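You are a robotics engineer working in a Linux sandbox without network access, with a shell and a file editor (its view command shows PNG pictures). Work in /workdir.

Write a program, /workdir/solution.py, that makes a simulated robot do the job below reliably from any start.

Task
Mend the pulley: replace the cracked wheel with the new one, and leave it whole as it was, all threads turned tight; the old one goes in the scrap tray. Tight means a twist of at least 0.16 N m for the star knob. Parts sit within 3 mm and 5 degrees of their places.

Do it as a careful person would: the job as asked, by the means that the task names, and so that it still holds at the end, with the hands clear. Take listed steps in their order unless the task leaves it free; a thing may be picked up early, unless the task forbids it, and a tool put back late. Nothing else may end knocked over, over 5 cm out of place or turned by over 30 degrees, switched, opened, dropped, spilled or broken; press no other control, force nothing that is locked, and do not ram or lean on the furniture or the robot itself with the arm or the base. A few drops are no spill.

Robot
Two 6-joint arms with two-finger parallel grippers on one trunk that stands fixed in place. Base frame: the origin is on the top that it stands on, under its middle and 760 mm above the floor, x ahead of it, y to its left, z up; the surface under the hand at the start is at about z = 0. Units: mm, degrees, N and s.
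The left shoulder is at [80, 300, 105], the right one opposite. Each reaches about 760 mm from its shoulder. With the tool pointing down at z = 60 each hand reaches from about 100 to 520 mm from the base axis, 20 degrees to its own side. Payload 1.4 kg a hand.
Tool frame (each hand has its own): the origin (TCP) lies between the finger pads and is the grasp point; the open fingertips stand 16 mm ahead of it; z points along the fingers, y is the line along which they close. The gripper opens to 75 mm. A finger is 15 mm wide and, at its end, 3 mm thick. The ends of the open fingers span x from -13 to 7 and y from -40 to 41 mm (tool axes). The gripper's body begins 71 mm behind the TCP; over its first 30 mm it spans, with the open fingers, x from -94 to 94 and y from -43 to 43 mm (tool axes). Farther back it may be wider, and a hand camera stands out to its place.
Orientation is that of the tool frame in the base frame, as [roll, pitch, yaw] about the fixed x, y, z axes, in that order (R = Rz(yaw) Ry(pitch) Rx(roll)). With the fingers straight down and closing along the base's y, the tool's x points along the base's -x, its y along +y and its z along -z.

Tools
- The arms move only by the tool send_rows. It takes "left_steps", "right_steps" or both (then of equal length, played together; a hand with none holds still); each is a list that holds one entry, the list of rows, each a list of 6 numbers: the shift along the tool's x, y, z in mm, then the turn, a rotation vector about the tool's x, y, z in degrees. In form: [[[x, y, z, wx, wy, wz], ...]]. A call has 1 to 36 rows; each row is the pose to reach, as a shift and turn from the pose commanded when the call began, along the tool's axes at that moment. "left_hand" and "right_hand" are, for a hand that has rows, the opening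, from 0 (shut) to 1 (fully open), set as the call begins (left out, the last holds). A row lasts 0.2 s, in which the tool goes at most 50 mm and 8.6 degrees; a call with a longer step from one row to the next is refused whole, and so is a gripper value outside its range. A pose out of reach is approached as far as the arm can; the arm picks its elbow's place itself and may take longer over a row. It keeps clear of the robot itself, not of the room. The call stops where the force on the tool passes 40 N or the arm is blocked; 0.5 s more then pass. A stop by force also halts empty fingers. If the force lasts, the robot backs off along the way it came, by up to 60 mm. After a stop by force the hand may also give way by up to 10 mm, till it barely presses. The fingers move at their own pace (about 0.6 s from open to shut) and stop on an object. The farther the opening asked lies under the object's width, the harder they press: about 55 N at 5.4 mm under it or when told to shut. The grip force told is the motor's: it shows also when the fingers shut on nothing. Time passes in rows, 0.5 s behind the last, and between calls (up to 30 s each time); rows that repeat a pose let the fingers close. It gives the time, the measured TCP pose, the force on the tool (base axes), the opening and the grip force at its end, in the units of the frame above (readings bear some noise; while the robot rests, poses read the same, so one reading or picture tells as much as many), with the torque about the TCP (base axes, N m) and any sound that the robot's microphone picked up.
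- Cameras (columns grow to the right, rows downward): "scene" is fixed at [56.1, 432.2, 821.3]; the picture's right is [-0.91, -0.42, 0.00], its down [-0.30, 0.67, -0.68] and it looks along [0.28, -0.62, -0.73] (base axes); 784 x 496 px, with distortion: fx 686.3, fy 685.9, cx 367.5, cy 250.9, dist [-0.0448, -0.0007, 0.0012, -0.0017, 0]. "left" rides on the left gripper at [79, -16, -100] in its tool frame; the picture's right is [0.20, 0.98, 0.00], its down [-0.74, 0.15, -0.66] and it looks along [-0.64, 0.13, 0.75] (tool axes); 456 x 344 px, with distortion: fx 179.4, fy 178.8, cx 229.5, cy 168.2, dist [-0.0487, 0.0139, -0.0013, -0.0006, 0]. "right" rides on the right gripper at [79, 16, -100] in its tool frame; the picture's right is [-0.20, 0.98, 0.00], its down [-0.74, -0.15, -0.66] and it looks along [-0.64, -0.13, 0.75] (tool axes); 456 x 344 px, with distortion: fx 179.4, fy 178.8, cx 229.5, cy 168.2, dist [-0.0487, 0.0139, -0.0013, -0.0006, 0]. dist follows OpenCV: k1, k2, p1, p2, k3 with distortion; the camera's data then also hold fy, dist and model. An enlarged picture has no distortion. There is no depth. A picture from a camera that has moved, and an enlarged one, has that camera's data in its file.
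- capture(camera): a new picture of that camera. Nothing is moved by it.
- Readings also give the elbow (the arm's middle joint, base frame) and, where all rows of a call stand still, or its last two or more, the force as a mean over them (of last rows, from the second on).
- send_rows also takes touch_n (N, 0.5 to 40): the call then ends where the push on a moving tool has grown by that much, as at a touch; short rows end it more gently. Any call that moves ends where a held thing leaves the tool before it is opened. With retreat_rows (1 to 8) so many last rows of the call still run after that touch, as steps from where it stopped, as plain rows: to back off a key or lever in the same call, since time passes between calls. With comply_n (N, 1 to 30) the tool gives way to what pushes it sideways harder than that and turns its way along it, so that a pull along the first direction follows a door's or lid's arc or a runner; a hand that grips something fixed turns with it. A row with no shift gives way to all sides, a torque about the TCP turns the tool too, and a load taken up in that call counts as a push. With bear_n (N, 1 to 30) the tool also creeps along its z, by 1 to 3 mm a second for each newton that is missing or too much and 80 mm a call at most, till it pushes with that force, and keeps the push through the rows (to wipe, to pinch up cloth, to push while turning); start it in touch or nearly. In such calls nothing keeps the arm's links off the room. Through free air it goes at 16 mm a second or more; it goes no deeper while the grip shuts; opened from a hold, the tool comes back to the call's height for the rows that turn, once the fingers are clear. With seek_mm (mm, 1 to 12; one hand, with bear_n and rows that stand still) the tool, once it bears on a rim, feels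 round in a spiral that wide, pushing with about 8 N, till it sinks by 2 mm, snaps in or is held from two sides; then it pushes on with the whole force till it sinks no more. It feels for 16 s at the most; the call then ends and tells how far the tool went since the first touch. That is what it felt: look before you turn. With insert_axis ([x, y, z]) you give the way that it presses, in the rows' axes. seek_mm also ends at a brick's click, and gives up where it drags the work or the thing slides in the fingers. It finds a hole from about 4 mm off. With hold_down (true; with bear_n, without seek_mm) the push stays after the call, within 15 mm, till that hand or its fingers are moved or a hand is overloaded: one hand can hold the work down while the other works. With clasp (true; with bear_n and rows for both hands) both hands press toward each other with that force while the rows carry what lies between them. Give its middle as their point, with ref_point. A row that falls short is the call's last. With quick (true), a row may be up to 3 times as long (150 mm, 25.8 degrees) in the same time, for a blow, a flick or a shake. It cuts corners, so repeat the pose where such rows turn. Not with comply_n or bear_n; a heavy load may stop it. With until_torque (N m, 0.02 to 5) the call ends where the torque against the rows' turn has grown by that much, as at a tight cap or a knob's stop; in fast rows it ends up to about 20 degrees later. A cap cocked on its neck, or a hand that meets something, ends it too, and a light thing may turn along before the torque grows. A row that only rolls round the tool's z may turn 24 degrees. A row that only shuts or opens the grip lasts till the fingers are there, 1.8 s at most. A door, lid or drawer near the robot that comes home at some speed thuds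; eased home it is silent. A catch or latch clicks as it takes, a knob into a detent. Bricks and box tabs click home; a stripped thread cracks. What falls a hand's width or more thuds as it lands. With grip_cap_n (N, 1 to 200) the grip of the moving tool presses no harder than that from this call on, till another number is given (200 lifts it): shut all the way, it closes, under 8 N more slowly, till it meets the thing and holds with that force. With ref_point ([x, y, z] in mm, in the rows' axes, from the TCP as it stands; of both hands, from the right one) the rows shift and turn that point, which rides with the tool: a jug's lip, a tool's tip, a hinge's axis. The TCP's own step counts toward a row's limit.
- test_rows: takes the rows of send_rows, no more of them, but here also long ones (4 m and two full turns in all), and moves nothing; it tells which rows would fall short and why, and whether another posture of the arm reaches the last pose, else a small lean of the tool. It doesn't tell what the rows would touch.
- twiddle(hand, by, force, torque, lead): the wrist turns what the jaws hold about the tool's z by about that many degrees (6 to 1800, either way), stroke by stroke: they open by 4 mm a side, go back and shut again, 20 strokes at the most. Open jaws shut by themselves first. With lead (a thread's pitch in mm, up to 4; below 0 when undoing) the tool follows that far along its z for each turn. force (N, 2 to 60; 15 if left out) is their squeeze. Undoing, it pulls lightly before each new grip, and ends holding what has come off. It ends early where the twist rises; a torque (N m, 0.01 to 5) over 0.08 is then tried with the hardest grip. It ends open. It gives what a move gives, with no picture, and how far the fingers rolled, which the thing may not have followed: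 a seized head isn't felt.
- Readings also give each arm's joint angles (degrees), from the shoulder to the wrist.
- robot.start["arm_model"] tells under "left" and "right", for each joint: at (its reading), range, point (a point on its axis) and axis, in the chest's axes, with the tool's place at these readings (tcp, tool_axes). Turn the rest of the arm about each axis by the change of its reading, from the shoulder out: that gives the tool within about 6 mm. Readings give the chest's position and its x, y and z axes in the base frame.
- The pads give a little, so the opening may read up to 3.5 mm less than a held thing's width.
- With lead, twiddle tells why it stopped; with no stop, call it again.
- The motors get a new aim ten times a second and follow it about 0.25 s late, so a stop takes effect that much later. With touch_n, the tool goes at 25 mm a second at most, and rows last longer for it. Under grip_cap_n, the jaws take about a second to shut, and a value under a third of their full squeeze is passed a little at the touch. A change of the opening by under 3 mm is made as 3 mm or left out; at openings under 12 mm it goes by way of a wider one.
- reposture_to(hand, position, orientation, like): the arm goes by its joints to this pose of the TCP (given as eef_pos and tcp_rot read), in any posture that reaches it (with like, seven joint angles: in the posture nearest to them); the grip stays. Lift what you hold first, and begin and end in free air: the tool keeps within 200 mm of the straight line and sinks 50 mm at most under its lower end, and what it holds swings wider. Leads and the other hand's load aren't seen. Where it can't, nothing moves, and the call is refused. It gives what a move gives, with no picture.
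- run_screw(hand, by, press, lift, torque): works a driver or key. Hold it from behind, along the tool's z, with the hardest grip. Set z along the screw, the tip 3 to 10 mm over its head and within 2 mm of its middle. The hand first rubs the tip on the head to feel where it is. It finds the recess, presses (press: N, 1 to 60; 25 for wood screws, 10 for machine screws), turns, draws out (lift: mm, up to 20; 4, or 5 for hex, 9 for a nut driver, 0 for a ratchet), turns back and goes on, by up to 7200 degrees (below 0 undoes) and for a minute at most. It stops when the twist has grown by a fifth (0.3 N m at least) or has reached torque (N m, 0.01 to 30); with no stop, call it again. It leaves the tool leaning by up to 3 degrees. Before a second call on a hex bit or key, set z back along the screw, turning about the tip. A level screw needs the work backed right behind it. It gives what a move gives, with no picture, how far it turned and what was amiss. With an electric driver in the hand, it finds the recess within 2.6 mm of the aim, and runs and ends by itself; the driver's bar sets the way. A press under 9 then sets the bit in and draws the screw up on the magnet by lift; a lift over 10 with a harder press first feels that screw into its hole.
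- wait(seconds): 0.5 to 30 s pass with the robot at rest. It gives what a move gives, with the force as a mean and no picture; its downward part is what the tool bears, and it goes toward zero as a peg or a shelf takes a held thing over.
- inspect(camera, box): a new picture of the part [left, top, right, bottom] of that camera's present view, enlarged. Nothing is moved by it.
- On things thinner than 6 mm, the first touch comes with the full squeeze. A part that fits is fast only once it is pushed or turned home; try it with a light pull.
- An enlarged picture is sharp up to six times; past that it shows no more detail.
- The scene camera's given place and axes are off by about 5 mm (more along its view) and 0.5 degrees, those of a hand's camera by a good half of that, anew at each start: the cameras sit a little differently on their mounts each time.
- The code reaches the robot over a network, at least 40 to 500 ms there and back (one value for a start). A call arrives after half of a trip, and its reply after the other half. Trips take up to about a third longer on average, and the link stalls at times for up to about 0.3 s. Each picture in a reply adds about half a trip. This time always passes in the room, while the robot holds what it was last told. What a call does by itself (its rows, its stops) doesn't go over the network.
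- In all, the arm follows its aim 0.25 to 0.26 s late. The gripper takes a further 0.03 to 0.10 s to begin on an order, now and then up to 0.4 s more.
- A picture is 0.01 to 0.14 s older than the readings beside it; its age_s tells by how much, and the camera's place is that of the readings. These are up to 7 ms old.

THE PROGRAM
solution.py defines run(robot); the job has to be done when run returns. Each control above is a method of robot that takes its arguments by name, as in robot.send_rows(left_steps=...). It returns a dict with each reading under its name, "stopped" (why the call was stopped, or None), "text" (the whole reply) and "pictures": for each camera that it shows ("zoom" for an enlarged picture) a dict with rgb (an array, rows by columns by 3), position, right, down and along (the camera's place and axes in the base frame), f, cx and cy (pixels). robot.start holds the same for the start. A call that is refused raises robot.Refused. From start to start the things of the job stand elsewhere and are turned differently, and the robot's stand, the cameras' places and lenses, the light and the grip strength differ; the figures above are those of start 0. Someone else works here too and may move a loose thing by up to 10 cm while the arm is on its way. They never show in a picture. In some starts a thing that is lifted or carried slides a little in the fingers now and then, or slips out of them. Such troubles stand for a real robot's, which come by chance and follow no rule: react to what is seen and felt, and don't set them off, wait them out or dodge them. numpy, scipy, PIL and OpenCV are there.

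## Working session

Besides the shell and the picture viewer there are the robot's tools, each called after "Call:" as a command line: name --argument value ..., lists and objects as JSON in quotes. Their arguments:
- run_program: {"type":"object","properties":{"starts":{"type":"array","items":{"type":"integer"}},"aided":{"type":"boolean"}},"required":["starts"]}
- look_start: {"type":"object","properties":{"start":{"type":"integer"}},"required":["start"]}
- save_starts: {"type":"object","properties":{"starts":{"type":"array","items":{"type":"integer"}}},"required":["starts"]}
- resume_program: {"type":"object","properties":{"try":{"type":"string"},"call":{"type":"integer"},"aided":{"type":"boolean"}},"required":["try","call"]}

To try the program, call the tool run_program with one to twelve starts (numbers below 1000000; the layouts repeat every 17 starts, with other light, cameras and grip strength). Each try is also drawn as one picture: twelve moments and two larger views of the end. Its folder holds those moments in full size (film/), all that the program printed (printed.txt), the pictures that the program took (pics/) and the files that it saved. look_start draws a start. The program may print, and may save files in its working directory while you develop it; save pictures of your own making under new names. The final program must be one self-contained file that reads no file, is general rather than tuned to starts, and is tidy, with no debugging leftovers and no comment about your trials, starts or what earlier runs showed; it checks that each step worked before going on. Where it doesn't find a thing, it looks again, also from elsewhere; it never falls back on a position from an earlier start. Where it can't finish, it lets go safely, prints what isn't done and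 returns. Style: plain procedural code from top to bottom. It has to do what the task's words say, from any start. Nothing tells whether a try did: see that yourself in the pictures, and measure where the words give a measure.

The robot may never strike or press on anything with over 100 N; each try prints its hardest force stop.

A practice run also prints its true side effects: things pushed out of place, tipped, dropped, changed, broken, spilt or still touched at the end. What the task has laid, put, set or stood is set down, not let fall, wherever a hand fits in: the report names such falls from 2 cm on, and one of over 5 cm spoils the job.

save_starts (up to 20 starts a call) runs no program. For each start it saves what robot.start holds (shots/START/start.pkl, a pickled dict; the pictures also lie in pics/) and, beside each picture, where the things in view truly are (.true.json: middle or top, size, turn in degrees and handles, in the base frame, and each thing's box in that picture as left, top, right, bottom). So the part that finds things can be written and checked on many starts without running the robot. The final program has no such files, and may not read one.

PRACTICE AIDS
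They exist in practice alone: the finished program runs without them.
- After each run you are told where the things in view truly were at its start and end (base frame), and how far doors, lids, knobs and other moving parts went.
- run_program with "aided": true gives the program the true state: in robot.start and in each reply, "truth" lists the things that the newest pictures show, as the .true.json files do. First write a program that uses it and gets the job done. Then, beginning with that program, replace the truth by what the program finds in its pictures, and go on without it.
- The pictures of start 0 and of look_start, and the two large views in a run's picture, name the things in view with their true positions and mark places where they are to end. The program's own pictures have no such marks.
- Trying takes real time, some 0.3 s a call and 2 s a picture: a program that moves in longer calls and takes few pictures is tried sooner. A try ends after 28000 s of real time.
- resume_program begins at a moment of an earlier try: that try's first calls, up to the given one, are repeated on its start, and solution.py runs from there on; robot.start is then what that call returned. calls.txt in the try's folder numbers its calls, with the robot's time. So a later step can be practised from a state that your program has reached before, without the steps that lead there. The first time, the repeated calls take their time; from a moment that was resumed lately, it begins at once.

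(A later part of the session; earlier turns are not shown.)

Call:
run_program --starts '[143,146,150,151,152,153,154,155,156,157]'

```text
start 143: the program ran to its end; ended at 1419 s after 607 calls; force stops 0; side effects: none; picture: runs/022_start143/film.png
truly, at the start (base frame, mm): pulley block middle [176.0, 0.0, 48.0], turned -88.0 degrees; new wheel middle [369.0, 202.0, 26.0], turned -89.0 degrees; pulley cover middle [157.0, -1.0, 76.0], turned -88.0 degrees; star knob middle [157.0, -1.0, 95.0], turned -88.0 degrees; cracked wheel middle [157.0, -1.0, 38.0], turned -88.0 degrees; table box left latch middle [237.0, -377.0, 119.0], turned to 148.0 degrees (shut 0.0, open 150.0); left pulley parts tray middle [294.0, 201.0, 8.0], turned -89.0 degrees; scrap tray middle [273.0, -182.0, 17.0], turned -93.0 degrees; tee shirt middle [436.0, 510.0, 22.0], its own corners (two of the hem, then the upper outer ends) [[691.0, 396.0, 3.0], [690.0, 559.0, 9.0], [346.0, 605.0, 35.0], [335.0, 403.0, 46.0]], the middle of its top edge [215.0, 514.0, 8.0], 34% lying open; table box carry handle middle [487.0, -540.0, 18.0], turned to -0.0 degrees (shut 0.0, open 92.0); box lid middle [500.0, -540.0, 7.0], turned -92.0 degrees; storage box middle [240.0, -550.0, 80.0], turned -89.0 degrees; cable pulley leaflet middle [606.0, 9.0, 133.0], turned -98.0 degrees; shorts middle [439.0, 709.0, 10.0], its own corners (two of the hem, then the upper outer ends) [[177.0, 806.0, 2.0], [227.0, 575.0, 2.0], [692.0, 638.0, 14.0], [637.0, 836.0, 2.0]], the middle of its top edge [672.0, 720.0, 6.0], 49% lying open
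truly, at the end (base frame, mm): pulley block middle [176.0, 1.0, 48.0], turned -88.0 degrees; new wheel middle [157.0, 0.0, 38.0], turned -144.0 degrees; pulley cover middle [157.0, -1.0, 76.0], turned -88.0 degrees; star knob middle [157.0, 0.0, 95.0], turned -57.0 degrees; cracked wheel middle [272.0, -182.0, 26.0], turned -138.0 degrees; scrap tray top [273.0, -182.0, 4.0], turned -93.0 degrees; table box left latch middle [237.0, -377.0, 119.0], turned to 148.0 degrees (shut 0.0, open 150.0); left pulley parts tray middle [294.0, 201.0, 8.0], turned -89.0 degrees; scrap tray middle [273.0, -182.0, 17.0], turned -93.0 degrees; storage box middle [240.0, -550.0, 80.0], turned -89.0 degrees; tee shirt middle [436.0, 510.0, 22.0], its own corners (two of the hem, then the upper outer ends) [[691.0, 396.0, 3.0], [690.0, 559.0, 9.0], [346.0, 605.0, 35.0], [335.0, 403.0, 46.0]], the middle of its top edge [215.0, 514.0, 8.0], 34% lying open; table box carry handle middle [487.0, -540.0, 18.0], turned to -0.0 degrees (shut 0.0, open 92.0); box lid middle [500.0, -540.0, 7.0], turned -92.0 degrees
truly, parts that move: table box left latch turns from 0 (shut) to 150 (open) degrees: 148 at the start, 148 to 148 on the way, 148 at the end; table box carry handle turns from 0 (shut) to 92 (open) degrees: -0 at the start, -0 to -0 on the way, -0 at the end; table box right latch turns from 0 (shut) to 150 (open) degrees: 148 at the start, 148 to 148 on the way, 148 at the end
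Trying again: the spacer slipped out of the fingers.
Trying again: the spacer is not upright yet.
The pulley is mended.

start 146: the program ran to its end; ended at 1248 s after 546 calls; force stops 0; side effects: none; picture: runs/022_start146/film.png
truly, at the start (base frame, mm): pulley block middle [392.0, -35.0, 48.0], turned -92.0 degrees; new wheel middle [390.0, 214.0, 26.0], turned -83.0 degrees; pulley cover middle [373.0, -34.0, 76.0], turned -92.0 degrees; star knob middle [373.0, -34.0, 95.0], turned -92.0 degrees; cracked wheel middle [373.0, -34.0, 38.0], turned -92.0 degrees; scrap tray top [342.0, -250.0, 4.0], turned -92.0 degrees; scrap tray middle [342.0, -250.0, 17.0], turned -92.0 degrees; table box left latch middle [287.0, -427.0, 119.0], turned to 148.0 degrees (shut 0.0, open 150.0); left pulley parts tray middle [316.0, 205.0, 8.0], turned -83.0 degrees; tee shirt middle [486.0, 460.0, 22.0], its own corners (two of the hem, then the upper outer ends) [[741.0, 346.0, 3.0], [740.0, 509.0, 9.0], [396.0, 555.0, 35.0], [385.0, 353.0, 46.0]], the middle of its top edge [265.0, 464.0, 8.0], 34% lying open; storage box middle [290.0, -600.0, 80.0], turned -89.0 degrees; table box carry handle middle [537.0, -590.0, 18.0], turned to -0.0 degrees (shut 0.0, open 92.0); box lid middle [550.0, -590.0, 7.0], turned -92.0 degrees; cable pulley leaflet middle [655.0, 14.0, 133.0], turned -84.0 degrees; shorts middle [489.0, 659.0, 10.0], its own corners (two of the hem, then the upper outer ends) [[227.0, 756.0, 2.0], [277.0, 525.0, 2.0], [742.0, 588.0, 14.0], [687.0, 786.0, 2.0]], the middle of its top edge [722.0, 670.0, 6.0], 49% lying open
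truly, at the end (base frame, mm): pulley block middle [392.0, -35.0, 48.0], turned -92.0 degrees; new wheel middle [373.0, -34.0, 38.0], turned -118.0 degrees; brass spacer middle [373.0, -35.0, 66.0], turned 179.0 degrees; pulley cover middle [373.0, -35.0, 76.0], turned -93.0 degrees; star knob middle [373.0, -34.0, 95.0], turned -63.0 degrees; cracked wheel middle [342.0, -250.0, 26.0], turned -126.0 degrees; scrap tray top [342.0, -250.0, 4.0], turned -92.0 degrees; table box left latch middle [287.0, -427.0, 119.0], turned to 148.0 degrees (shut 0.0, open 150.0); scrap tray middle [342.0, -250.0, 17.0], turned -92.0 degrees; left pulley parts tray middle [316.0, 205.0, 8.0], turned -83.0 degrees; storage box middle [290.0, -600.0, 80.0], turned -89.0 degrees; tee shirt middle [486.0, 460.0, 22.0], its own corners (two of the hem, then the upper outer ends) [[741.0, 346.0, 3.0], [740.0, 509.0, 9.0], [396.0, 555.0, 35.0], [385.0, 353.0, 46.0]], the middle of its top edge [265.0, 464.0, 8.0], 34% lying open; green t-shirt middle [63.0, -580.0, 30.0], its own corners (two of the hem, then the upper outer ends) [[-14.0, -559.0, 2.0], [52.0, -609.0, 5.0], [51.0, -666.0, 1.0], [8.0, -491.0, 1.0]], the middle of its top edge [162.0, -605.0, 9.0], 18% lying open; table box carry handle middle [537.0, -590.0, 18.0], turned to -0.0 degrees (shut 0.0, open 92.0); box lid middle [550.0, -590.0, 7.0], turned -92.0 degrees
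truly, parts that move: table box left latch turns from 0 (shut) to 150 (open) degrees: 148 at the start, 148 to 148 on the way, 148 at the end; table box carry handle turns from 0 (shut) to 92 (open) degrees: -0 at the start, -0 to -0 on the way, -0 at the end
The pulley is mended.

start 150: the program ran to its end; ended at 1237 s after 579 calls; force stops 0; side effects: none; picture: runs/022_start150/film.png
truly, at the start (base frame, mm): pulley block middle [222.0, -13.0, 48.0], turned -95.0 degrees; new wheel middle [365.0, 256.0, 26.0], turned -92.0 degrees; pulley cover middle [202.0, -11.0, 76.0], turned -95.0 degrees; star knob middle [202.0, -11.0, 95.0], turned -95.0 degrees; cracked wheel middle [202.0, -11.0, 38.0], turned -95.0 degrees; scrap tray top [330.0, -243.0, 4.0], turned -109.0 degrees; scrap tray middle [330.0, -243.0, 17.0], turned -109.0 degrees; left pulley parts tray middle [290.0, 259.0, 8.0], turned -92.0 degrees; table box left latch middle [237.0, -377.0, 119.0], turned to 148.0 degrees (shut 0.0, open 150.0); tee shirt middle [436.0, 510.0, 22.0], its own corners (two of the hem, then the upper outer ends) [[691.0, 396.0, 3.0], [690.0, 559.0, 9.0], [346.0, 605.0, 35.0], [335.0, 403.0, 46.0]], the middle of its top edge [215.0, 514.0, 8.0], 34% lying open; table box carry handle middle [487.0, -540.0, 18.0], turned to -0.0 degrees (shut 0.0, open 92.0); box lid middle [500.0, -540.0, 7.0], turned -92.0 degrees; storage box middle [240.0, -550.0, 80.0], turned -89.0 degrees; cable pulley leaflet middle [616.0, -18.0, 133.0], turned -88.0 degrees; shorts middle [439.0, 709.0, 10.0], its own corners (two of the hem, then the upper outer ends) [[177.0, 806.0, 2.0], [227.0, 575.0, 2.0], [692.0, 638.0, 14.0], [637.0, 836.0, 2.0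]], the middle of its top edge [672.0, 720.0, 6.0], 49% lying open
truly, at the end (base frame, mm): pulley block middle [222.0, -13.0, 48.0], turned -95.0 degrees; new wheel middle [202.0, -11.0, 38.0], turned -152.0 degrees; pulley cover middle [203.0, -12.0, 76.0], turned -95.0 degrees; star knob middle [202.0, -11.0, 95.0], turned -48.0 degrees; cracked wheel middle [330.0, -242.0, 26.0], turned -158.0 degrees; scrap tray top [330.0, -243.0, 4.0], turned -109.0 degrees; table box left latch middle [237.0, -377.0, 119.0], turned to 148.0 degrees (shut 0.0, open 150.0); left pulley parts tray middle [290.0, 259.0, 8.0], turned -92.0 degrees; scrap tray middle [330.0, -243.0, 17.0], turned -109.0 degrees; storage box middle [240.0, -550.0, 80.0], turned -89.0 degrees; tee shirt middle [436.0, 510.0, 22.0], its own corners (two of the hem, then the upper outer ends) [[691.0, 396.0, 3.0], [690.0, 559.0, 9.0], [346.0, 605.0, 35.0], [335.0, 403.0, 46.0]], the middle of its top edge [215.0, 514.0, 8.0], 34% lying open; green t-shirt middle [13.0, -530.0, 30.0], its own corners (two of the hem, then the upper outer ends) [[-64.0, -509.0, 2.0], [2.0, -559.0, 5.0], [1.0, -616.0, 1.0], [-42.0, -441.0, 1.0]], the middle of its top edge [112.0, -555.0, 9.0], 18% lying open; table box carry handle middle [487.0, -540.0, 18.0], turned to -0.0 degrees (shut 0.0, open 92.0); box lid middle [500.0, -540.0, 7.0], turned -92.0 degrees
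truly, parts that move: table box left latch turns from 0 (shut) to 150 (open) degrees: 148 at the start, 148 to 148 on the way, 148 at the end; table box carry handle turns from 0 (shut) to 92 (open) degrees: -0 at the start, -0 to -0 on the way, -0 at the end; table box right latch turns from 0 (shut) to 150 (open) degrees: 148 at the start, 148 to 148 on the way, 148 at the end
Trying again: the old wheel slipped out of the fingers.
Trying again: the spacer is not where it was.
The pulley is mended.

start 151: the program ran to its end; ended at 1071 s after 543 calls; force stops 0; side effects: none; picture: runs/022_start151/film.png
truly, at the start (base frame, mm): pulley block middle [319.0, 14.0, 48.0], turned -106.0 degrees; new wheel middle [405.0, 235.0, 26.0], turned -98.0 degrees; pulley cover middle [301.0, 20.0, 76.0], turned -106.0 degrees; star knob middle [301.0, 20.0, 95.0], turned -106.0 degrees; cracked wheel middle [301.0, 20.0, 38.0], turned -106.0 degrees; scrap tray top [304.0, -227.0, 4.0], turned -104.0 degrees; left pulley parts tray middle [331.0, 246.0, 8.0], turned -98.0 degrees; table box left latch middle [287.0, -377.0, 119.0], turned to 148.0 degrees (shut 0.0, open 150.0); scrap tray middle [304.0, -227.0, 17.0], turned -104.0 degrees; tee shirt middle [486.0, 510.0, 22.0], its own corners (two of the hem, then the upper outer ends) [[741.0, 396.0, 3.0], [740.0, 559.0, 9.0], [396.0, 605.0, 35.0], [385.0, 403.0, 46.0]], the middle of its top edge [265.0, 514.0, 8.0], 34% lying open; storage box middle [290.0, -550.0, 80.0], turned -89.0 degrees; table box carry handle middle [537.0, -540.0, 18.0], turned to -0.0 degrees (shut 0.0, open 92.0); box lid middle [550.0, -540.0, 7.0], turned -92.0 degrees; cable pulley leaflet middle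 [617.0, 31.0, 133.0], turned -91.0 degrees; green t-shirt middle [63.0, -530.0, 30.0], its own corners (two of the hem, then the upper outer ends) [[-14.0, -509.0, 2.0], [52.0, -559.0, 5.0], [51.0, -616.0, 1.0], [8.0, -441.0, 1.0]], the middle of its top edge [162.0, -555.0, 9.0], 18% lying open; shorts middle [489.0, 709.0, 10.0], its own corners (two of the hem, then the upper outer ends) [[227.0, 806.0, 2.0], [277.0, 575.0, 2.0], [742.0, 638.0, 14.0], [687.0, 836.0, 2.0]], the middle of its top edge [722.0, 720.0, 6.0], 49% lying open
truly, at the end (base frame, mm): pulley block middle [319.0, 15.0, 48.0], turned -106.0 degrees; new wheel middle [300.0, 20.0, 38.0], turned -145.0 degrees; pulley cover middle [301.0, 20.0, 76.0], turned -106.0 degrees; star knob middle [301.0, 20.0, 95.0], turned -68.0 degrees; cracked wheel middle [303.0, -227.0, 26.0], turned -149.0 degrees; scrap tray top [304.0, -227.0, 4.0], turned -104.0 degrees; table box left latch middle [287.0, -377.0, 119.0], turned to 148.0 degrees (shut 0.0, open 150.0); left pulley parts tray middle [331.0, 245.0, 8.0], turned -98.0 degrees; scrap tray middle [304.0, -227.0, 17.0], turned -104.0 degrees; storage box middle [290.0, -550.0, 80.0], turned -89.0 degrees; green t-shirt middle [63.0, -530.0, 30.0], its own corners (two of the hem, then the upper outer ends) [[-14.0, -509.0, 2.0], [52.0, -559.0, 5.0], [51.0, -616.0, 1.0], [8.0, -441.0, 1.0]], the middle of its top edge [162.0, -555.0, 9.0], 18% lying open; tee shirt middle [486.0, 510.0, 22.0], its own corners (two of the hem, then the upper outer ends) [[741.0, 396.0, 3.0], [740.0, 559.0, 9.0], [396.0, 605.0, 35.0], [385.0, 403.0, 46.0]], the middle of its top edge [265.0, 514.0, 8.0], 34% lying open; table box carry handle middle [537.0,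 -540.0, 18.0], turned to -0.0 degrees (shut 0.0, open 92.0); box lid middle [550.0, -540.0, 7.0], turned -92.0 degrees; table box right latch middle [293.0, -723.0, 119.0], turned to 148.0 degrees (shut 0.0, open 150.0); cable pulley leaflet middle [617.0, 31.0, 133.0], turned -91.0 degrees
truly, parts that move: table box left latch turns from 0 (shut) to 150 (open) degrees: 148 at the start, 148 to 148 on the way, 148 at the end; table box carry handle turns from 0 (shut) to 92 (open) degrees: -0 at the start, -0 to -0 on the way, -0 at the end; table box right latch turns from 0 (shut) to 150 (open) degrees: 148 at the start, 148 to 148 on the way, 148 at the end
The pulley is mended.

start 152: the program ran to its end; ended at 1207 s after 591 calls; force stops 0; side effects: none; picture: runs/022_start152/film.png
truly, at the start (base frame, mm): pulley block middle [206.0, -56.0, 48.0], turned -88.0 degrees; new wheel middle [353.0, 168.0, 26.0], turned -87.0 degrees; pulley cover middle [187.0, -57.0, 76.0], turned -88.0 degrees; star knob middle [187.0, -57.0, 95.0], turned -88.0 degrees; cracked wheel middle [187.0, -57.0, 38.0], turned -88.0 degrees; scrap tray top [283.0, -288.0, 4.0], turned -75.0 degrees; scrap tray middle [283.0, -288.0, 17.0], turned -75.0 degrees; tee shirt middle [436.0, 460.0, 22.0], its own corners (two of the hem, then the upper outer ends) [[691.0, 346.0, 3.0], [690.0, 509.0, 9.0], [346.0, 555.0, 35.0], [335.0, 353.0, 46.0]], the middle of its top edge [215.0, 464.0, 8.0], 34% lying open; table box left latch middle [237.0, -427.0, 119.0], turned to 148.0 degrees (shut 0.0, open 150.0); left pulley parts tray middle [278.0, 164.0, 8.0], turned -87.0 degrees; table box carry handle middle [487.0, -590.0, 18.0], turned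 to -0.0 degrees (shut 0.0, open 92.0); box lid middle [500.0, -590.0, 7.0], turned -92.0 degrees; cable pulley leaflet middle [577.0, -6.0, 133.0], turned -86.0 degrees; storage box middle [240.0, -600.0, 80.0], turned -89.0 degrees; shorts middle [439.0, 659.0, 10.0], its own corners (two of the hem, then the upper outer ends) [[177.0, 756.0, 2.0], [227.0, 525.0, 2.0], [692.0, 588.0, 14.0], [637.0, 786.0, 2.0]], the middle of its top edge [672.0, 670.0, 6.0], 49% lying open
truly, at the end (base frame, mm): pulley block middle [206.0, -56.0, 48.0], turned -88.0 degrees; new wheel middle [186.0, -57.0, 38.0], turned -129.0 degrees; pulley cover middle [186.0, -57.0, 76.0], turned -88.0 degrees; star knob middle [187.0, -57.0, 95.0], turned -21.0 degrees; cracked wheel middle [281.0, -289.0, 26.0], turned -147.0 degrees; scrap tray top [283.0, -288.0, 4.0], turned -75.0 degrees; table box left latch middle [237.0, -427.0, 119.0], turned to 148.0 degrees (shut 0.0, open 150.0); scrap tray middle [283.0, -288.0, 17.0], turned -75.0 degrees; left pulley parts tray middle [285.0, 167.0, 8.0], turned -88.0 degrees; tee shirt middle [436.0, 460.0, 22.0], its own corners (two of the hem, then the upper outer ends) [[691.0, 346.0, 3.0], [690.0, 509.0, 9.0], [346.0, 555.0, 35.0], [335.0, 353.0, 46.0]], the middle of its top edge [215.0, 464.0, 8.0], 34% lying open; storage box middle [240.0, -600.0, 80.0], turned -89.0 degrees; green t-shirt middle [13.0, -580.0, 30.0], its own corners (two of the hem, then the upper outer ends) [[-64.0, -559.0, 2.0], [2.0, -609.0, 5.0], [1.0, -666.0, 1.0], [-42.0, -491.0, 1.0]], the middle of its top edge [112.0, -605.0, 9.0], 18% lying open; table box carry handle middle [487.0, -590.0, 18.0], turned to -0.0 degrees (shut 0.0, open 92.0); box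 lid middle [500.0, -590.0, 7.0], turned -92.0 degrees; shorts middle [439.0, 659.0, 10.0], its own corners (two of the hem, then the upper outer ends) [[177.0, 756.0, 2.0], [227.0, 525.0, 2.0], [692.0, 588.0, 14.0], [637.0, 786.0, 2.0]], the middle of its top edge [672.0, 670.0, 6.0], 49% lying open; cable pulley leaflet middle [577.0, -6.0, 133.0], turned -86.0 degrees
truly, parts that move: table box left latch turns from 0 (shut) to 150 (open) degrees: 148 at the start, 148 to 148 on the way, 148 at the end; table box carry handle turns from 0 (shut) to 92 (open) degrees: -0 at the start, -0 to -0 on the way, -0 at the end
Trying again: the knob does not go on the axle.
The pulley is mended.

start 153: the program ran to its end; ended at 1139 s after 574 calls; force stops 0; side effects: none; picture: runs/022_start153/film.png
truly, at the start (base frame, mm): pulley block middle [299.0, -78.0, 48.0], turned -93.0 degrees; new wheel middle [399.0, 146.0, 26.0], turned -100.0 degrees; pulley cover middle [280.0, -77.0, 76.0], turned -93.0 degrees; star knob middle [280.0, -77.0, 95.0], turned -93.0 degrees; cracked wheel middle [280.0, -77.0, 38.0], turned -93.0 degrees; scrap tray top [378.0, -293.0, 4.0], turned -102.0 degrees; scrap tray middle [378.0, -293.0, 17.0], turned -102.0 degrees; tee shirt middle [486.0, 410.0, 22.0], its own corners (two of the hem, then the upper outer ends) [[741.0, 296.0, 3.0], [740.0, 459.0, 9.0], [396.0, 505.0, 35.0], [385.0, 303.0, 46.0]], the middle of its top edge [265.0, 414.0, 8.0], 34% lying open; left pulley parts tray middle [325.0, 158.0, 8.0], turned -100.0 degrees; table box left latch middle [287.0, -477.0, 119.0], turned to 148.0 degrees (shut 0.0, open 150.0); cable pulley leaflet middle [659.0, -129.0, 133.0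], turned -91.0 degrees; shorts middle [489.0, 609.0, 10.0], its own corners (two of the hem, then the upper outer ends) [[227.0, 706.0, 2.0], [277.0, 475.0, 2.0], [742.0, 538.0, 14.0], [687.0, 736.0, 2.0]], the middle of its top edge [722.0, 620.0, 6.0], 49% lying open; storage box middle [290.0, -650.0, 80.0], turned -89.0 degrees; table box carry handle middle [537.0, -640.0, 18.0], turned to -0.0 degrees (shut 0.0, open 92.0); box lid middle [550.0, -640.0, 7.0], turned -92.0 degrees; sports vest middle [470.0, 707.0, 37.0], its own corners (two of the hem, then the upper outer ends) [[264.0, 747.0, 2.0], [693.0, 684.0, 9.0], [563.0, 715.0, 41.0], [338.0, 748.0, 40.0]], the middle of its top edge [446.0, 721.0, 72.0], 30% lying open
truly, at the end (base frame, mm): pulley block middle [299.0, -78.0, 48.0], turned -93.0 degrees; new wheel middle [279.0, -77.0, 38.0], turned -141.0 degrees; pulley cover middle [280.0, -77.0, 76.0], turned -94.0 degrees; star knob middle [280.0, -77.0, 95.0], turned -62.0 degrees; cracked wheel middle [378.0, -292.0, 26.0], turned -136.0 degrees; scrap tray top [378.0, -293.0, 4.0], turned -102.0 degrees; scrap tray middle [378.0, -293.0, 17.0], turned -102.0 degrees; table box left latch middle [287.0, -477.0, 119.0], turned to 148.0 degrees (shut 0.0, open 150.0); left pulley parts tray middle [325.0, 158.0, 8.0], turned -100.0 degrees; tee shirt middle [486.0, 410.0, 22.0], its own corners (two of the hem, then the upper outer ends) [[741.0, 296.0, 3.0], [740.0, 459.0, 9.0], [396.0, 505.0, 35.0], [385.0, 303.0, 46.0]], the middle of its top edge [265.0, 414.0, 8.0], 34% lying open; storage box middle [290.0, -650.0, 80.0], turned -89.0 degrees; cable pulley leaflet middle [659.0, -129.0, 133.0], turned -91.0 degrees; shorts middle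 [489.0, 609.0, 10.0], its own corners (two of the hem, then the upper outer ends) [[227.0, 706.0, 2.0], [277.0, 475.0, 2.0], [742.0, 538.0, 14.0], [687.0, 736.0, 2.0]], the middle of its top edge [722.0, 620.0, 6.0], 49% lying open; green t-shirt middle [63.0, -630.0, 30.0], its own corners (two of the hem, then the upper outer ends) [[-14.0, -609.0, 2.0], [52.0, -659.0, 5.0], [51.0, -716.0, 1.0], [8.0, -541.0, 1.0]], the middle of its top edge [162.0, -655.0, 9.0], 18% lying open
truly, parts that move: table box left latch turns from 0 (shut) to 150 (open) degrees: 148 at the start, 148 to 148 on the way, 148 at the end; table box carry handle turns from 0 (shut) to 92 (open) degrees: -0 at the start, -0 to -0 on the way, -0 at the end
The pulley is mended.

start 154: the program ran to its end; ended at 1182 s after 537 calls; force stops 0; side effects: none; picture: runs/022_start154/film.png
truly, at the start (base frame, mm): pulley block middle [222.0, -42.0, 48.0], turned -71.0 degrees; new wheel middle [413.0, 194.0, 26.0], turned -90.0 degrees; pulley cover middle [204.0, -48.0, 76.0], turned -71.0 degrees; star knob middle [204.0, -48.0, 95.0], turned -71.0 degrees; cracked wheel middle [204.0, -48.0, 38.0], turned -71.0 degrees; scrap tray top [364.0, -259.0, 4.0], turned -91.0 degrees; scrap tray middle [364.0, -259.0, 17.0], turned -91.0 degrees; table box left latch middle [287.0, -427.0, 119.0], turned to 148.0 degrees (shut 0.0, open 150.0); left pulley parts tray middle [338.0, 194.0, 8.0], turned -90.0 degrees; tee shirt middle [486.0, 460.0, 22.0], its own corners (two of the hem, then the upper outer ends) [[741.0, 346.0, 3.0], [740.0, 509.0, 9.0], [396.0, 555.0, 35.0], [385.0, 353.0, 46.0]], the middle of its top edge [265.0, 464.0, 8.0], 34%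 lying open; storage box middle [290.0, -600.0, 80.0], turned -89.0 degrees; cable pulley leaflet middle [645.0, -73.0, 133.0], turned -97.0 degrees; table box carry handle middle [537.0, -590.0, 18.0], turned to -0.0 degrees (shut 0.0, open 92.0); box lid middle [550.0, -590.0, 7.0], turned -92.0 degrees; shorts middle [489.0, 659.0, 10.0], its own corners (two of the hem, then the upper outer ends) [[227.0, 756.0, 2.0], [277.0, 525.0, 2.0], [742.0, 588.0, 14.0], [687.0, 786.0, 2.0]], the middle of its top edge [722.0, 670.0, 6.0], 49% lying open
truly, at the end (base frame, mm): pulley block middle [222.0, -42.0, 48.0], turned -71.0 degrees; new wheel middle [203.0, -48.0, 38.0], turned -141.0 degrees; pulley cover middle [204.0, -49.0, 76.0], turned -71.0 degrees; star knob middle [204.0, -48.0, 95.0], turned -50.0 degrees; cracked wheel middle [366.0, -265.0, 26.0], turned -128.0 degrees; scrap tray top [364.0, -259.0, 4.0], turned -91.0 degrees; table box left latch middle [287.0, -427.0, 119.0], turned to 148.0 degrees (shut 0.0, open 150.0); scrap tray middle [364.0, -259.0, 17.0], turned -91.0 degrees; left pulley parts tray middle [338.0, 194.0, 8.0], turned -90.0 degrees; storage box middle [290.0, -600.0, 80.0], turned -89.0 degrees; tee shirt middle [486.0, 460.0, 22.0], its own corners (two of the hem, then the upper outer ends) [[741.0, 346.0, 3.0], [740.0, 509.0, 9.0], [396.0, 555.0, 35.0], [385.0, 353.0, 46.0]], the middle of its top edge [265.0, 464.0, 8.0], 34% lying open; green t-shirt middle [63.0, -580.0, 30.0], its own corners (two of the hem, then the upper outer ends) [[-14.0, -559.0, 2.0], [52.0, -609.0, 5.0], [51.0, -666.0, 1.0], [8.0, -491.0, 1.0]], the middle of its top edge [162.0, -605.0, 9.0], 18% lying open; table box carry handle middle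 [537.0, -590.0, 18.0], turned to -0.0 degrees (shut 0.0, open 92.0); cable pulley leaflet middle [645.0, -73.0, 133.0], turned -97.0 degrees; box lid middle [550.0, -590.0, 7.0], turned -92.0 degrees
truly, parts that move: table box left latch turns from 0 (shut) to 150 (open) degrees: 148 at the start, 148 to 148 on the way, 148 at the end; table box carry handle turns from 0 (shut) to 92 (open) degrees: -0 at the start, -0 to -0 on the way, -0 at the end
The pulley is mended.

start 155: the program ran to its end; ended at 1315 s after 543 calls; force stops 0; side effects: none; picture: runs/022_start155/film.png
truly, at the start (base frame, mm): pulley block middle [326.0, 4.0, 48.0], turned -110.0 degrees; new wheel middle [365.0, 229.0, 26.0], turned -88.0 degrees; pulley cover middle [308.0, 11.0, 76.0], turned -110.0 degrees; star knob middle [308.0, 11.0, 95.0], turned -110.0 degrees; cracked wheel middle [308.0, 11.0, 38.0], turned -110.0 degrees; scrap tray top [336.0, -211.0, 4.0], turned -76.0 degrees; scrap tray middle [336.0, -211.0, 17.0], turned -76.0 degrees; table box left latch middle [237.0, -377.0, 119.0], turned to 148.0 degrees (shut 0.0, open 150.0); left pulley parts tray middle [290.0, 225.0, 8.0], turned -88.0 degrees; tee shirt middle [436.0, 510.0, 22.0], its own corners (two of the hem, then the upper outer ends) [[691.0, 396.0, 3.0], [690.0, 559.0, 9.0], [346.0, 605.0, 35.0], [335.0, 403.0, 46.0]], the middle of its top edge [215.0, 514.0, 8.0], 34% lying open; table box carry handle middle [487.0, -540.0, 18.0], turned to -0.0 degrees (shut 0.0, open 92.0); box lid middle [500.0, -540.0, 7.0], turned -92.0 degrees; storage box middle [240.0, -550.0, 80.0], turned -89.0 degrees; cable pulley leaflet middle [588.0, -15.0, 133.0], turned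 -82.0 degrees; shorts middle [439.0, 709.0, 10.0], its own corners (two of the hem, then the upper outer ends) [[177.0, 806.0, 2.0], [227.0, 575.0, 2.0], [692.0, 638.0, 14.0], [637.0, 836.0, 2.0]], the middle of its top edge [672.0, 720.0, 6.0], 49% lying open
truly, at the end (base frame, mm): pulley block middle [326.0, 4.0, 48.0], turned -110.0 degrees; new wheel middle [307.0, 11.0, 38.0], turned -123.0 degrees; pulley cover middle [308.0, 10.0, 76.0], turned -110.0 degrees; star knob middle [308.0, 11.0, 95.0], turned -91.0 degrees; cracked wheel middle [330.0, -213.0, 26.0], turned -148.0 degrees; scrap tray top [336.0, -211.0, 4.0], turned -76.0 degrees; table box left latch middle [237.0, -377.0, 119.0], turned to 148.0 degrees (shut 0.0, open 150.0); left pulley parts tray middle [290.0, 225.0, 8.0], turned -88.0 degrees; scrap tray middle [336.0, -211.0, 17.0], turned -76.0 degrees; storage box middle [240.0, -550.0, 80.0], turned -89.0 degrees; tee shirt middle [436.0, 510.0, 22.0], its own corners (two of the hem, then the upper outer ends) [[691.0, 396.0, 3.0], [690.0, 559.0, 9.0], [346.0, 605.0, 35.0], [335.0, 403.0, 46.0]], the middle of its top edge [215.0, 514.0, 8.0], 34% lying open; table box carry handle middle [487.0, -540.0, 18.0], turned to -0.0 degrees (shut 0.0, open 92.0); green t-shirt middle [13.0, -530.0, 30.0], its own corners (two of the hem, then the upper outer ends) [[-64.0, -509.0, 2.0], [2.0, -559.0, 5.0], [1.0, -616.0, 1.0], [-42.0, -441.0, 1.0]], the middle of its top edge [112.0, -555.0, 9.0], 18% lying open; box lid middle [500.0, -540.0, 7.0], turned -92.0 degrees; table box right latch middle [243.0, -723.0, 119.0], turned to 148.0 degrees (shut 0.0, open 150.0); cable pulley leaflet middle [588.0, -15.0, 133.0], turned -82.0 degrees
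truly, parts that move: table box left latch turns from 0 (shut) to 150 (open) degrees: 148 at the start, 148 to 148 on the way, 148 at the end; table box carry handle turns from 0 (shut) to 92 (open) degrees: -0 at the start, -0 to -0 on the way, -0 at the end; table box right latch turns from 0 (shut) to 150 (open) degrees: 148 at the start, 148 to 148 on the way, 148 at the end
The pulley is mended.

start 156: the program ran to its end; ended at 1213 s after 555 calls; force stops 0; side effects: none; picture: runs/022_start156/film.png
truly, at the start (base frame, mm): pulley block middle [306.0, 21.0, 48.0], turned -76.0 degrees; new wheel middle [353.0, 231.0, 26.0], turned -91.0 degrees; pulley cover middle [287.0, 16.0, 76.0], turned -76.0 degrees; star knob middle [287.0, 16.0, 95.0], turned -76.0 degrees; cracked wheel middle [287.0, 16.0, 38.0], turned -76.0 degrees; table box left latch middle [237.0, -377.0, 119.0], turned to 148.0 degrees (shut 0.0, open 150.0); left pulley parts tray middle [278.0, 232.0, 8.0], turned -91.0 degrees; scrap tray middle [272.0, -201.0, 17.0], turned -87.0 degrees; tee shirt middle [436.0, 510.0, 22.0], its own corners (two of the hem, then the upper outer ends) [[691.0, 396.0, 3.0], [690.0, 559.0, 9.0], [346.0, 605.0, 35.0], [335.0, 403.0, 46.0]], the middle of its top edge [215.0, 514.0, 8.0], 34% lying open; table box carry handle middle [487.0, -540.0, 18.0], turned to -0.0 degrees (shut 0.0, open 92.0); box lid middle [500.0, -540.0, 7.0], turned -92.0 degrees; storage box middle [240.0, -550.0, 80.0], turned -89.0 degrees; cable pulley leaflet middle [583.0, 41.0, 133.0], turned -80.0 degrees; shorts middle [439.0, 709.0, 10.0], its own corners (two of the hem, then the upper outer ends) [[177.0, 806.0, 2.0], [227.0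, 575.0, 2.0], [692.0, 638.0, 14.0], [637.0, 836.0, 2.0]], the middle of its top edge [672.0, 720.0, 6.0], 49% lying open
truly, at the end (base frame, mm): pulley block middle [306.0, 21.0, 48.0], turned -76.0 degrees; new wheel middle [286.0, 16.0, 38.0], turned -125.0 degrees; pulley cover middle [287.0, 16.0, 76.0], turned -76.0 degrees; star knob middle [287.0, 16.0, 95.0], turned -51.0 degrees; cracked wheel middle [272.0, -202.0, 26.0], turned -112.0 degrees; scrap tray top [272.0, -201.0, 4.0], turned -87.0 degrees; table box left latch middle [237.0, -377.0, 119.0], turned to 148.0 degrees (shut 0.0, open 150.0); left pulley parts tray middle [278.0, 232.0, 8.0], turned -91.0 degrees; scrap tray middle [272.0, -201.0, 17.0], turned -87.0 degrees; storage box middle [240.0, -550.0, 80.0], turned -89.0 degrees; tee shirt middle [436.0, 510.0, 22.0], its own corners (two of the hem, then the upper outer ends) [[691.0, 396.0, 3.0], [690.0, 559.0, 9.0], [346.0, 605.0, 35.0], [335.0, 403.0, 46.0]], the middle of its top edge [215.0, 514.0, 8.0], 34% lying open; table box carry handle middle [487.0, -540.0, 18.0], turned to -0.0 degrees (shut 0.0, open 92.0); box lid middle [500.0, -540.0, 7.0], turned -92.0 degrees; cable pulley leaflet middle [583.0, 41.0, 133.0], turned -80.0 degrees
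truly, parts that move: table box left latch turns from 0 (shut) to 150 (open) degrees: 148 at the start, 148 to 148 on the way, 148 at the end; table box carry handle turns from 0 (shut) to 92 (open) degrees: -0 at the start, -0 to -0 on the way, -0 at the end; table box right latch turns from 0 (shut) to 150 (open) degrees: 148 at the start, 148 to 148 on the way, 148 at the end
The pulley is mended.

start 157: the program ran to its end; ended at 1203 s after 571 calls; force stops 0; side effects: none; picture: runs/022_start157/film.png
truly, at the start (base frame, mm): pulley block middle [389.0, -43.0, 48.0], turned -104.0 degrees; new wheel middle [396.0, 225.0, 26.0], turned -81.0 degrees; pulley cover middle [370.0, -38.0, 76.0], turned -104.0 degrees; star knob middle [370.0, -38.0, 95.0], turned -104.0 degrees; cracked wheel middle [370.0, -38.0, 38.0], turned -104.0 degrees; scrap tray top [374.0, -246.0, 4.0], turned -87.0 degrees; scrap tray middle [374.0, -246.0, 17.0], turned -87.0 degrees; left pulley parts tray middle [322.0, 214.0, 8.0], turned -81.0 degrees; table box left latch middle [287.0, -427.0, 119.0], turned to 148.0 degrees (shut 0.0, open 150.0); tee shirt middle [486.0, 460.0, 22.0], its own corners (two of the hem, then the upper outer ends) [[741.0, 346.0, 3.0], [740.0, 509.0, 9.0], [396.0, 555.0, 35.0], [385.0, 353.0, 46.0]], the middle of its top edge [265.0, 464.0, 8.0], 34% lying open; storage box middle [290.0, -600.0, 80.0], turned -89.0 degrees; table box carry handle middle [537.0, -590.0, 18.0], turned to -0.0 degrees (shut 0.0, open 92.0); box lid middle [550.0, -590.0, 7.0], turned -92.0 degrees; cable pulley leaflet middle [630.0, -18.0, 133.0], turned -99.0 degrees; shorts middle [489.0, 659.0, 10.0], its own corners (two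 of the hem, then the upper outer ends) [[227.0, 756.0, 2.0], [277.0, 525.0, 2.0], [742.0, 588.0, 14.0], [687.0, 786.0, 2.0]], the middle of its top edge [722.0, 670.0, 6.0], 49% lying open
truly, at the end (base frame, mm): pulley block middle [383.0, -41.0, 48.0], turned -103.0 degrees; new wheel middle [363.0, -37.0, 38.0], turned -120.0 degrees; brass spacer middle [364.0, -37.0, 66.0], turned 165.0 degrees; pulley cover middle [364.0, -37.0, 76.0], turned -103.0 degrees; star knob middle [364.0, -36.0, 95.0], turned -87.0 degrees; cracked wheel middle [371.0, -248.0, 26.0], turned -139.0 degrees; scrap tray top [374.0, -246.0, 4.0], turned -87.0 degrees; table box left latch middle [287.0, -427.0, 119.0], turned to 148.0 degrees (shut 0.0, open 150.0); left pulley parts tray middle [321.0, 214.0, 8.0], turned -81.0 degrees; scrap tray middle [374.0, -246.0, 17.0], turned -87.0 degrees; storage box middle [290.0, -600.0, 80.0], turned -89.0 degrees; tee shirt middle [486.0, 460.0, 22.0], its own corners (two of the hem, then the upper outer ends) [[741.0, 346.0, 3.0], [740.0, 509.0, 9.0], [396.0, 555.0, 35.0], [385.0, 353.0, 46.0]], the middle of its top edge [265.0, 464.0, 8.0], 34% lying open; table box carry handle middle [537.0, -590.0, 18.0], turned to -0.0 degrees (shut 0.0, open 92.0); box lid middle [550.0, -590.0, 7.0], turned -92.0 degrees
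truly, parts that move: table box left latch turns from 0 (shut) to 150 (open) degrees: 148 at the start, 148 to 148 on the way, 148 at the end; table box carry handle turns from 0 (shut) to 92 (open) degrees: -0 at the start, -0 to -0 on the way, -0 at the end
The pulley is mended.
```

```bash
cd /workdir; cmp solution.py w/final_v7.py && echo same; wc -l solution.py; ls runs | tail -20; ls runs/022_start143
```

```text
same
1587 solution.py
021_start132
021_start133
021_start134
021_start135
021_start136
021_start137
021_start138
021_start139
021_start140
021_start141
022_start143
022_start146
022_start150
022_start151
022_start152
022_start153
022_start154
022_start155
022_start156
022_start157
calls.txt
film
film.png
pics
printed.txt
solution.py
```

View /workdir/runs/022_start143/film.png

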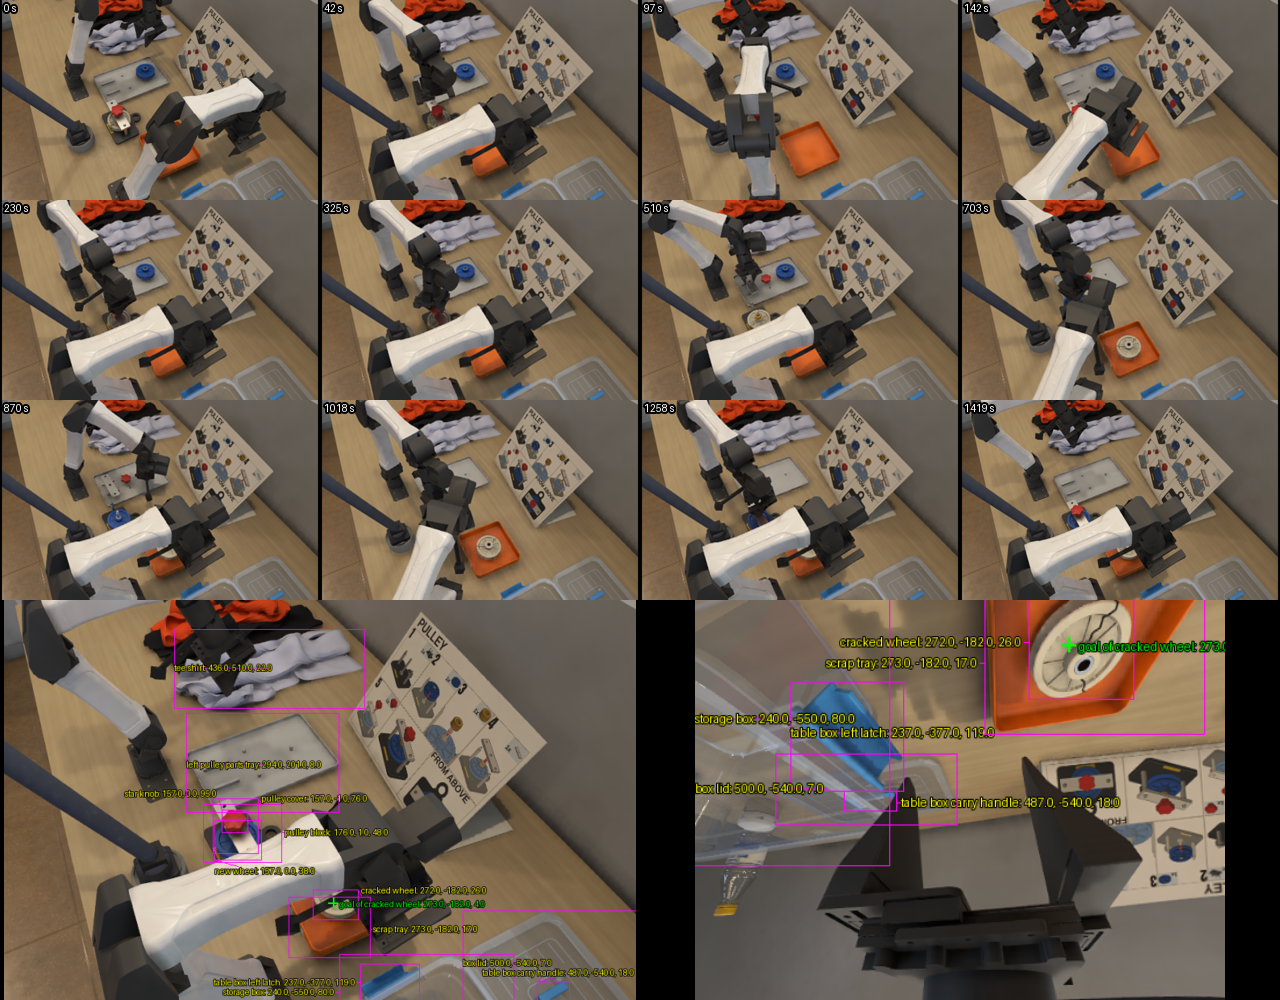

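```bash
cd /workdir; for s in 143 150 152 157; do echo "== $s"; cat runs/022_start$s/printed.txt | tail -40; done
```

```text
== 143
Trying again: the spacer slipped out of the fingers.
Trying again: the spacer is not upright yet.
The pulley is mended.
== 150
Trying again: the old wheel slipped out of the fingers.
Trying again: the spacer is not where it was.
The pulley is mended.
== 152
Trying again: the knob does not go on the axle.
The pulley is mended.
== 157
The pulley is mended.
```

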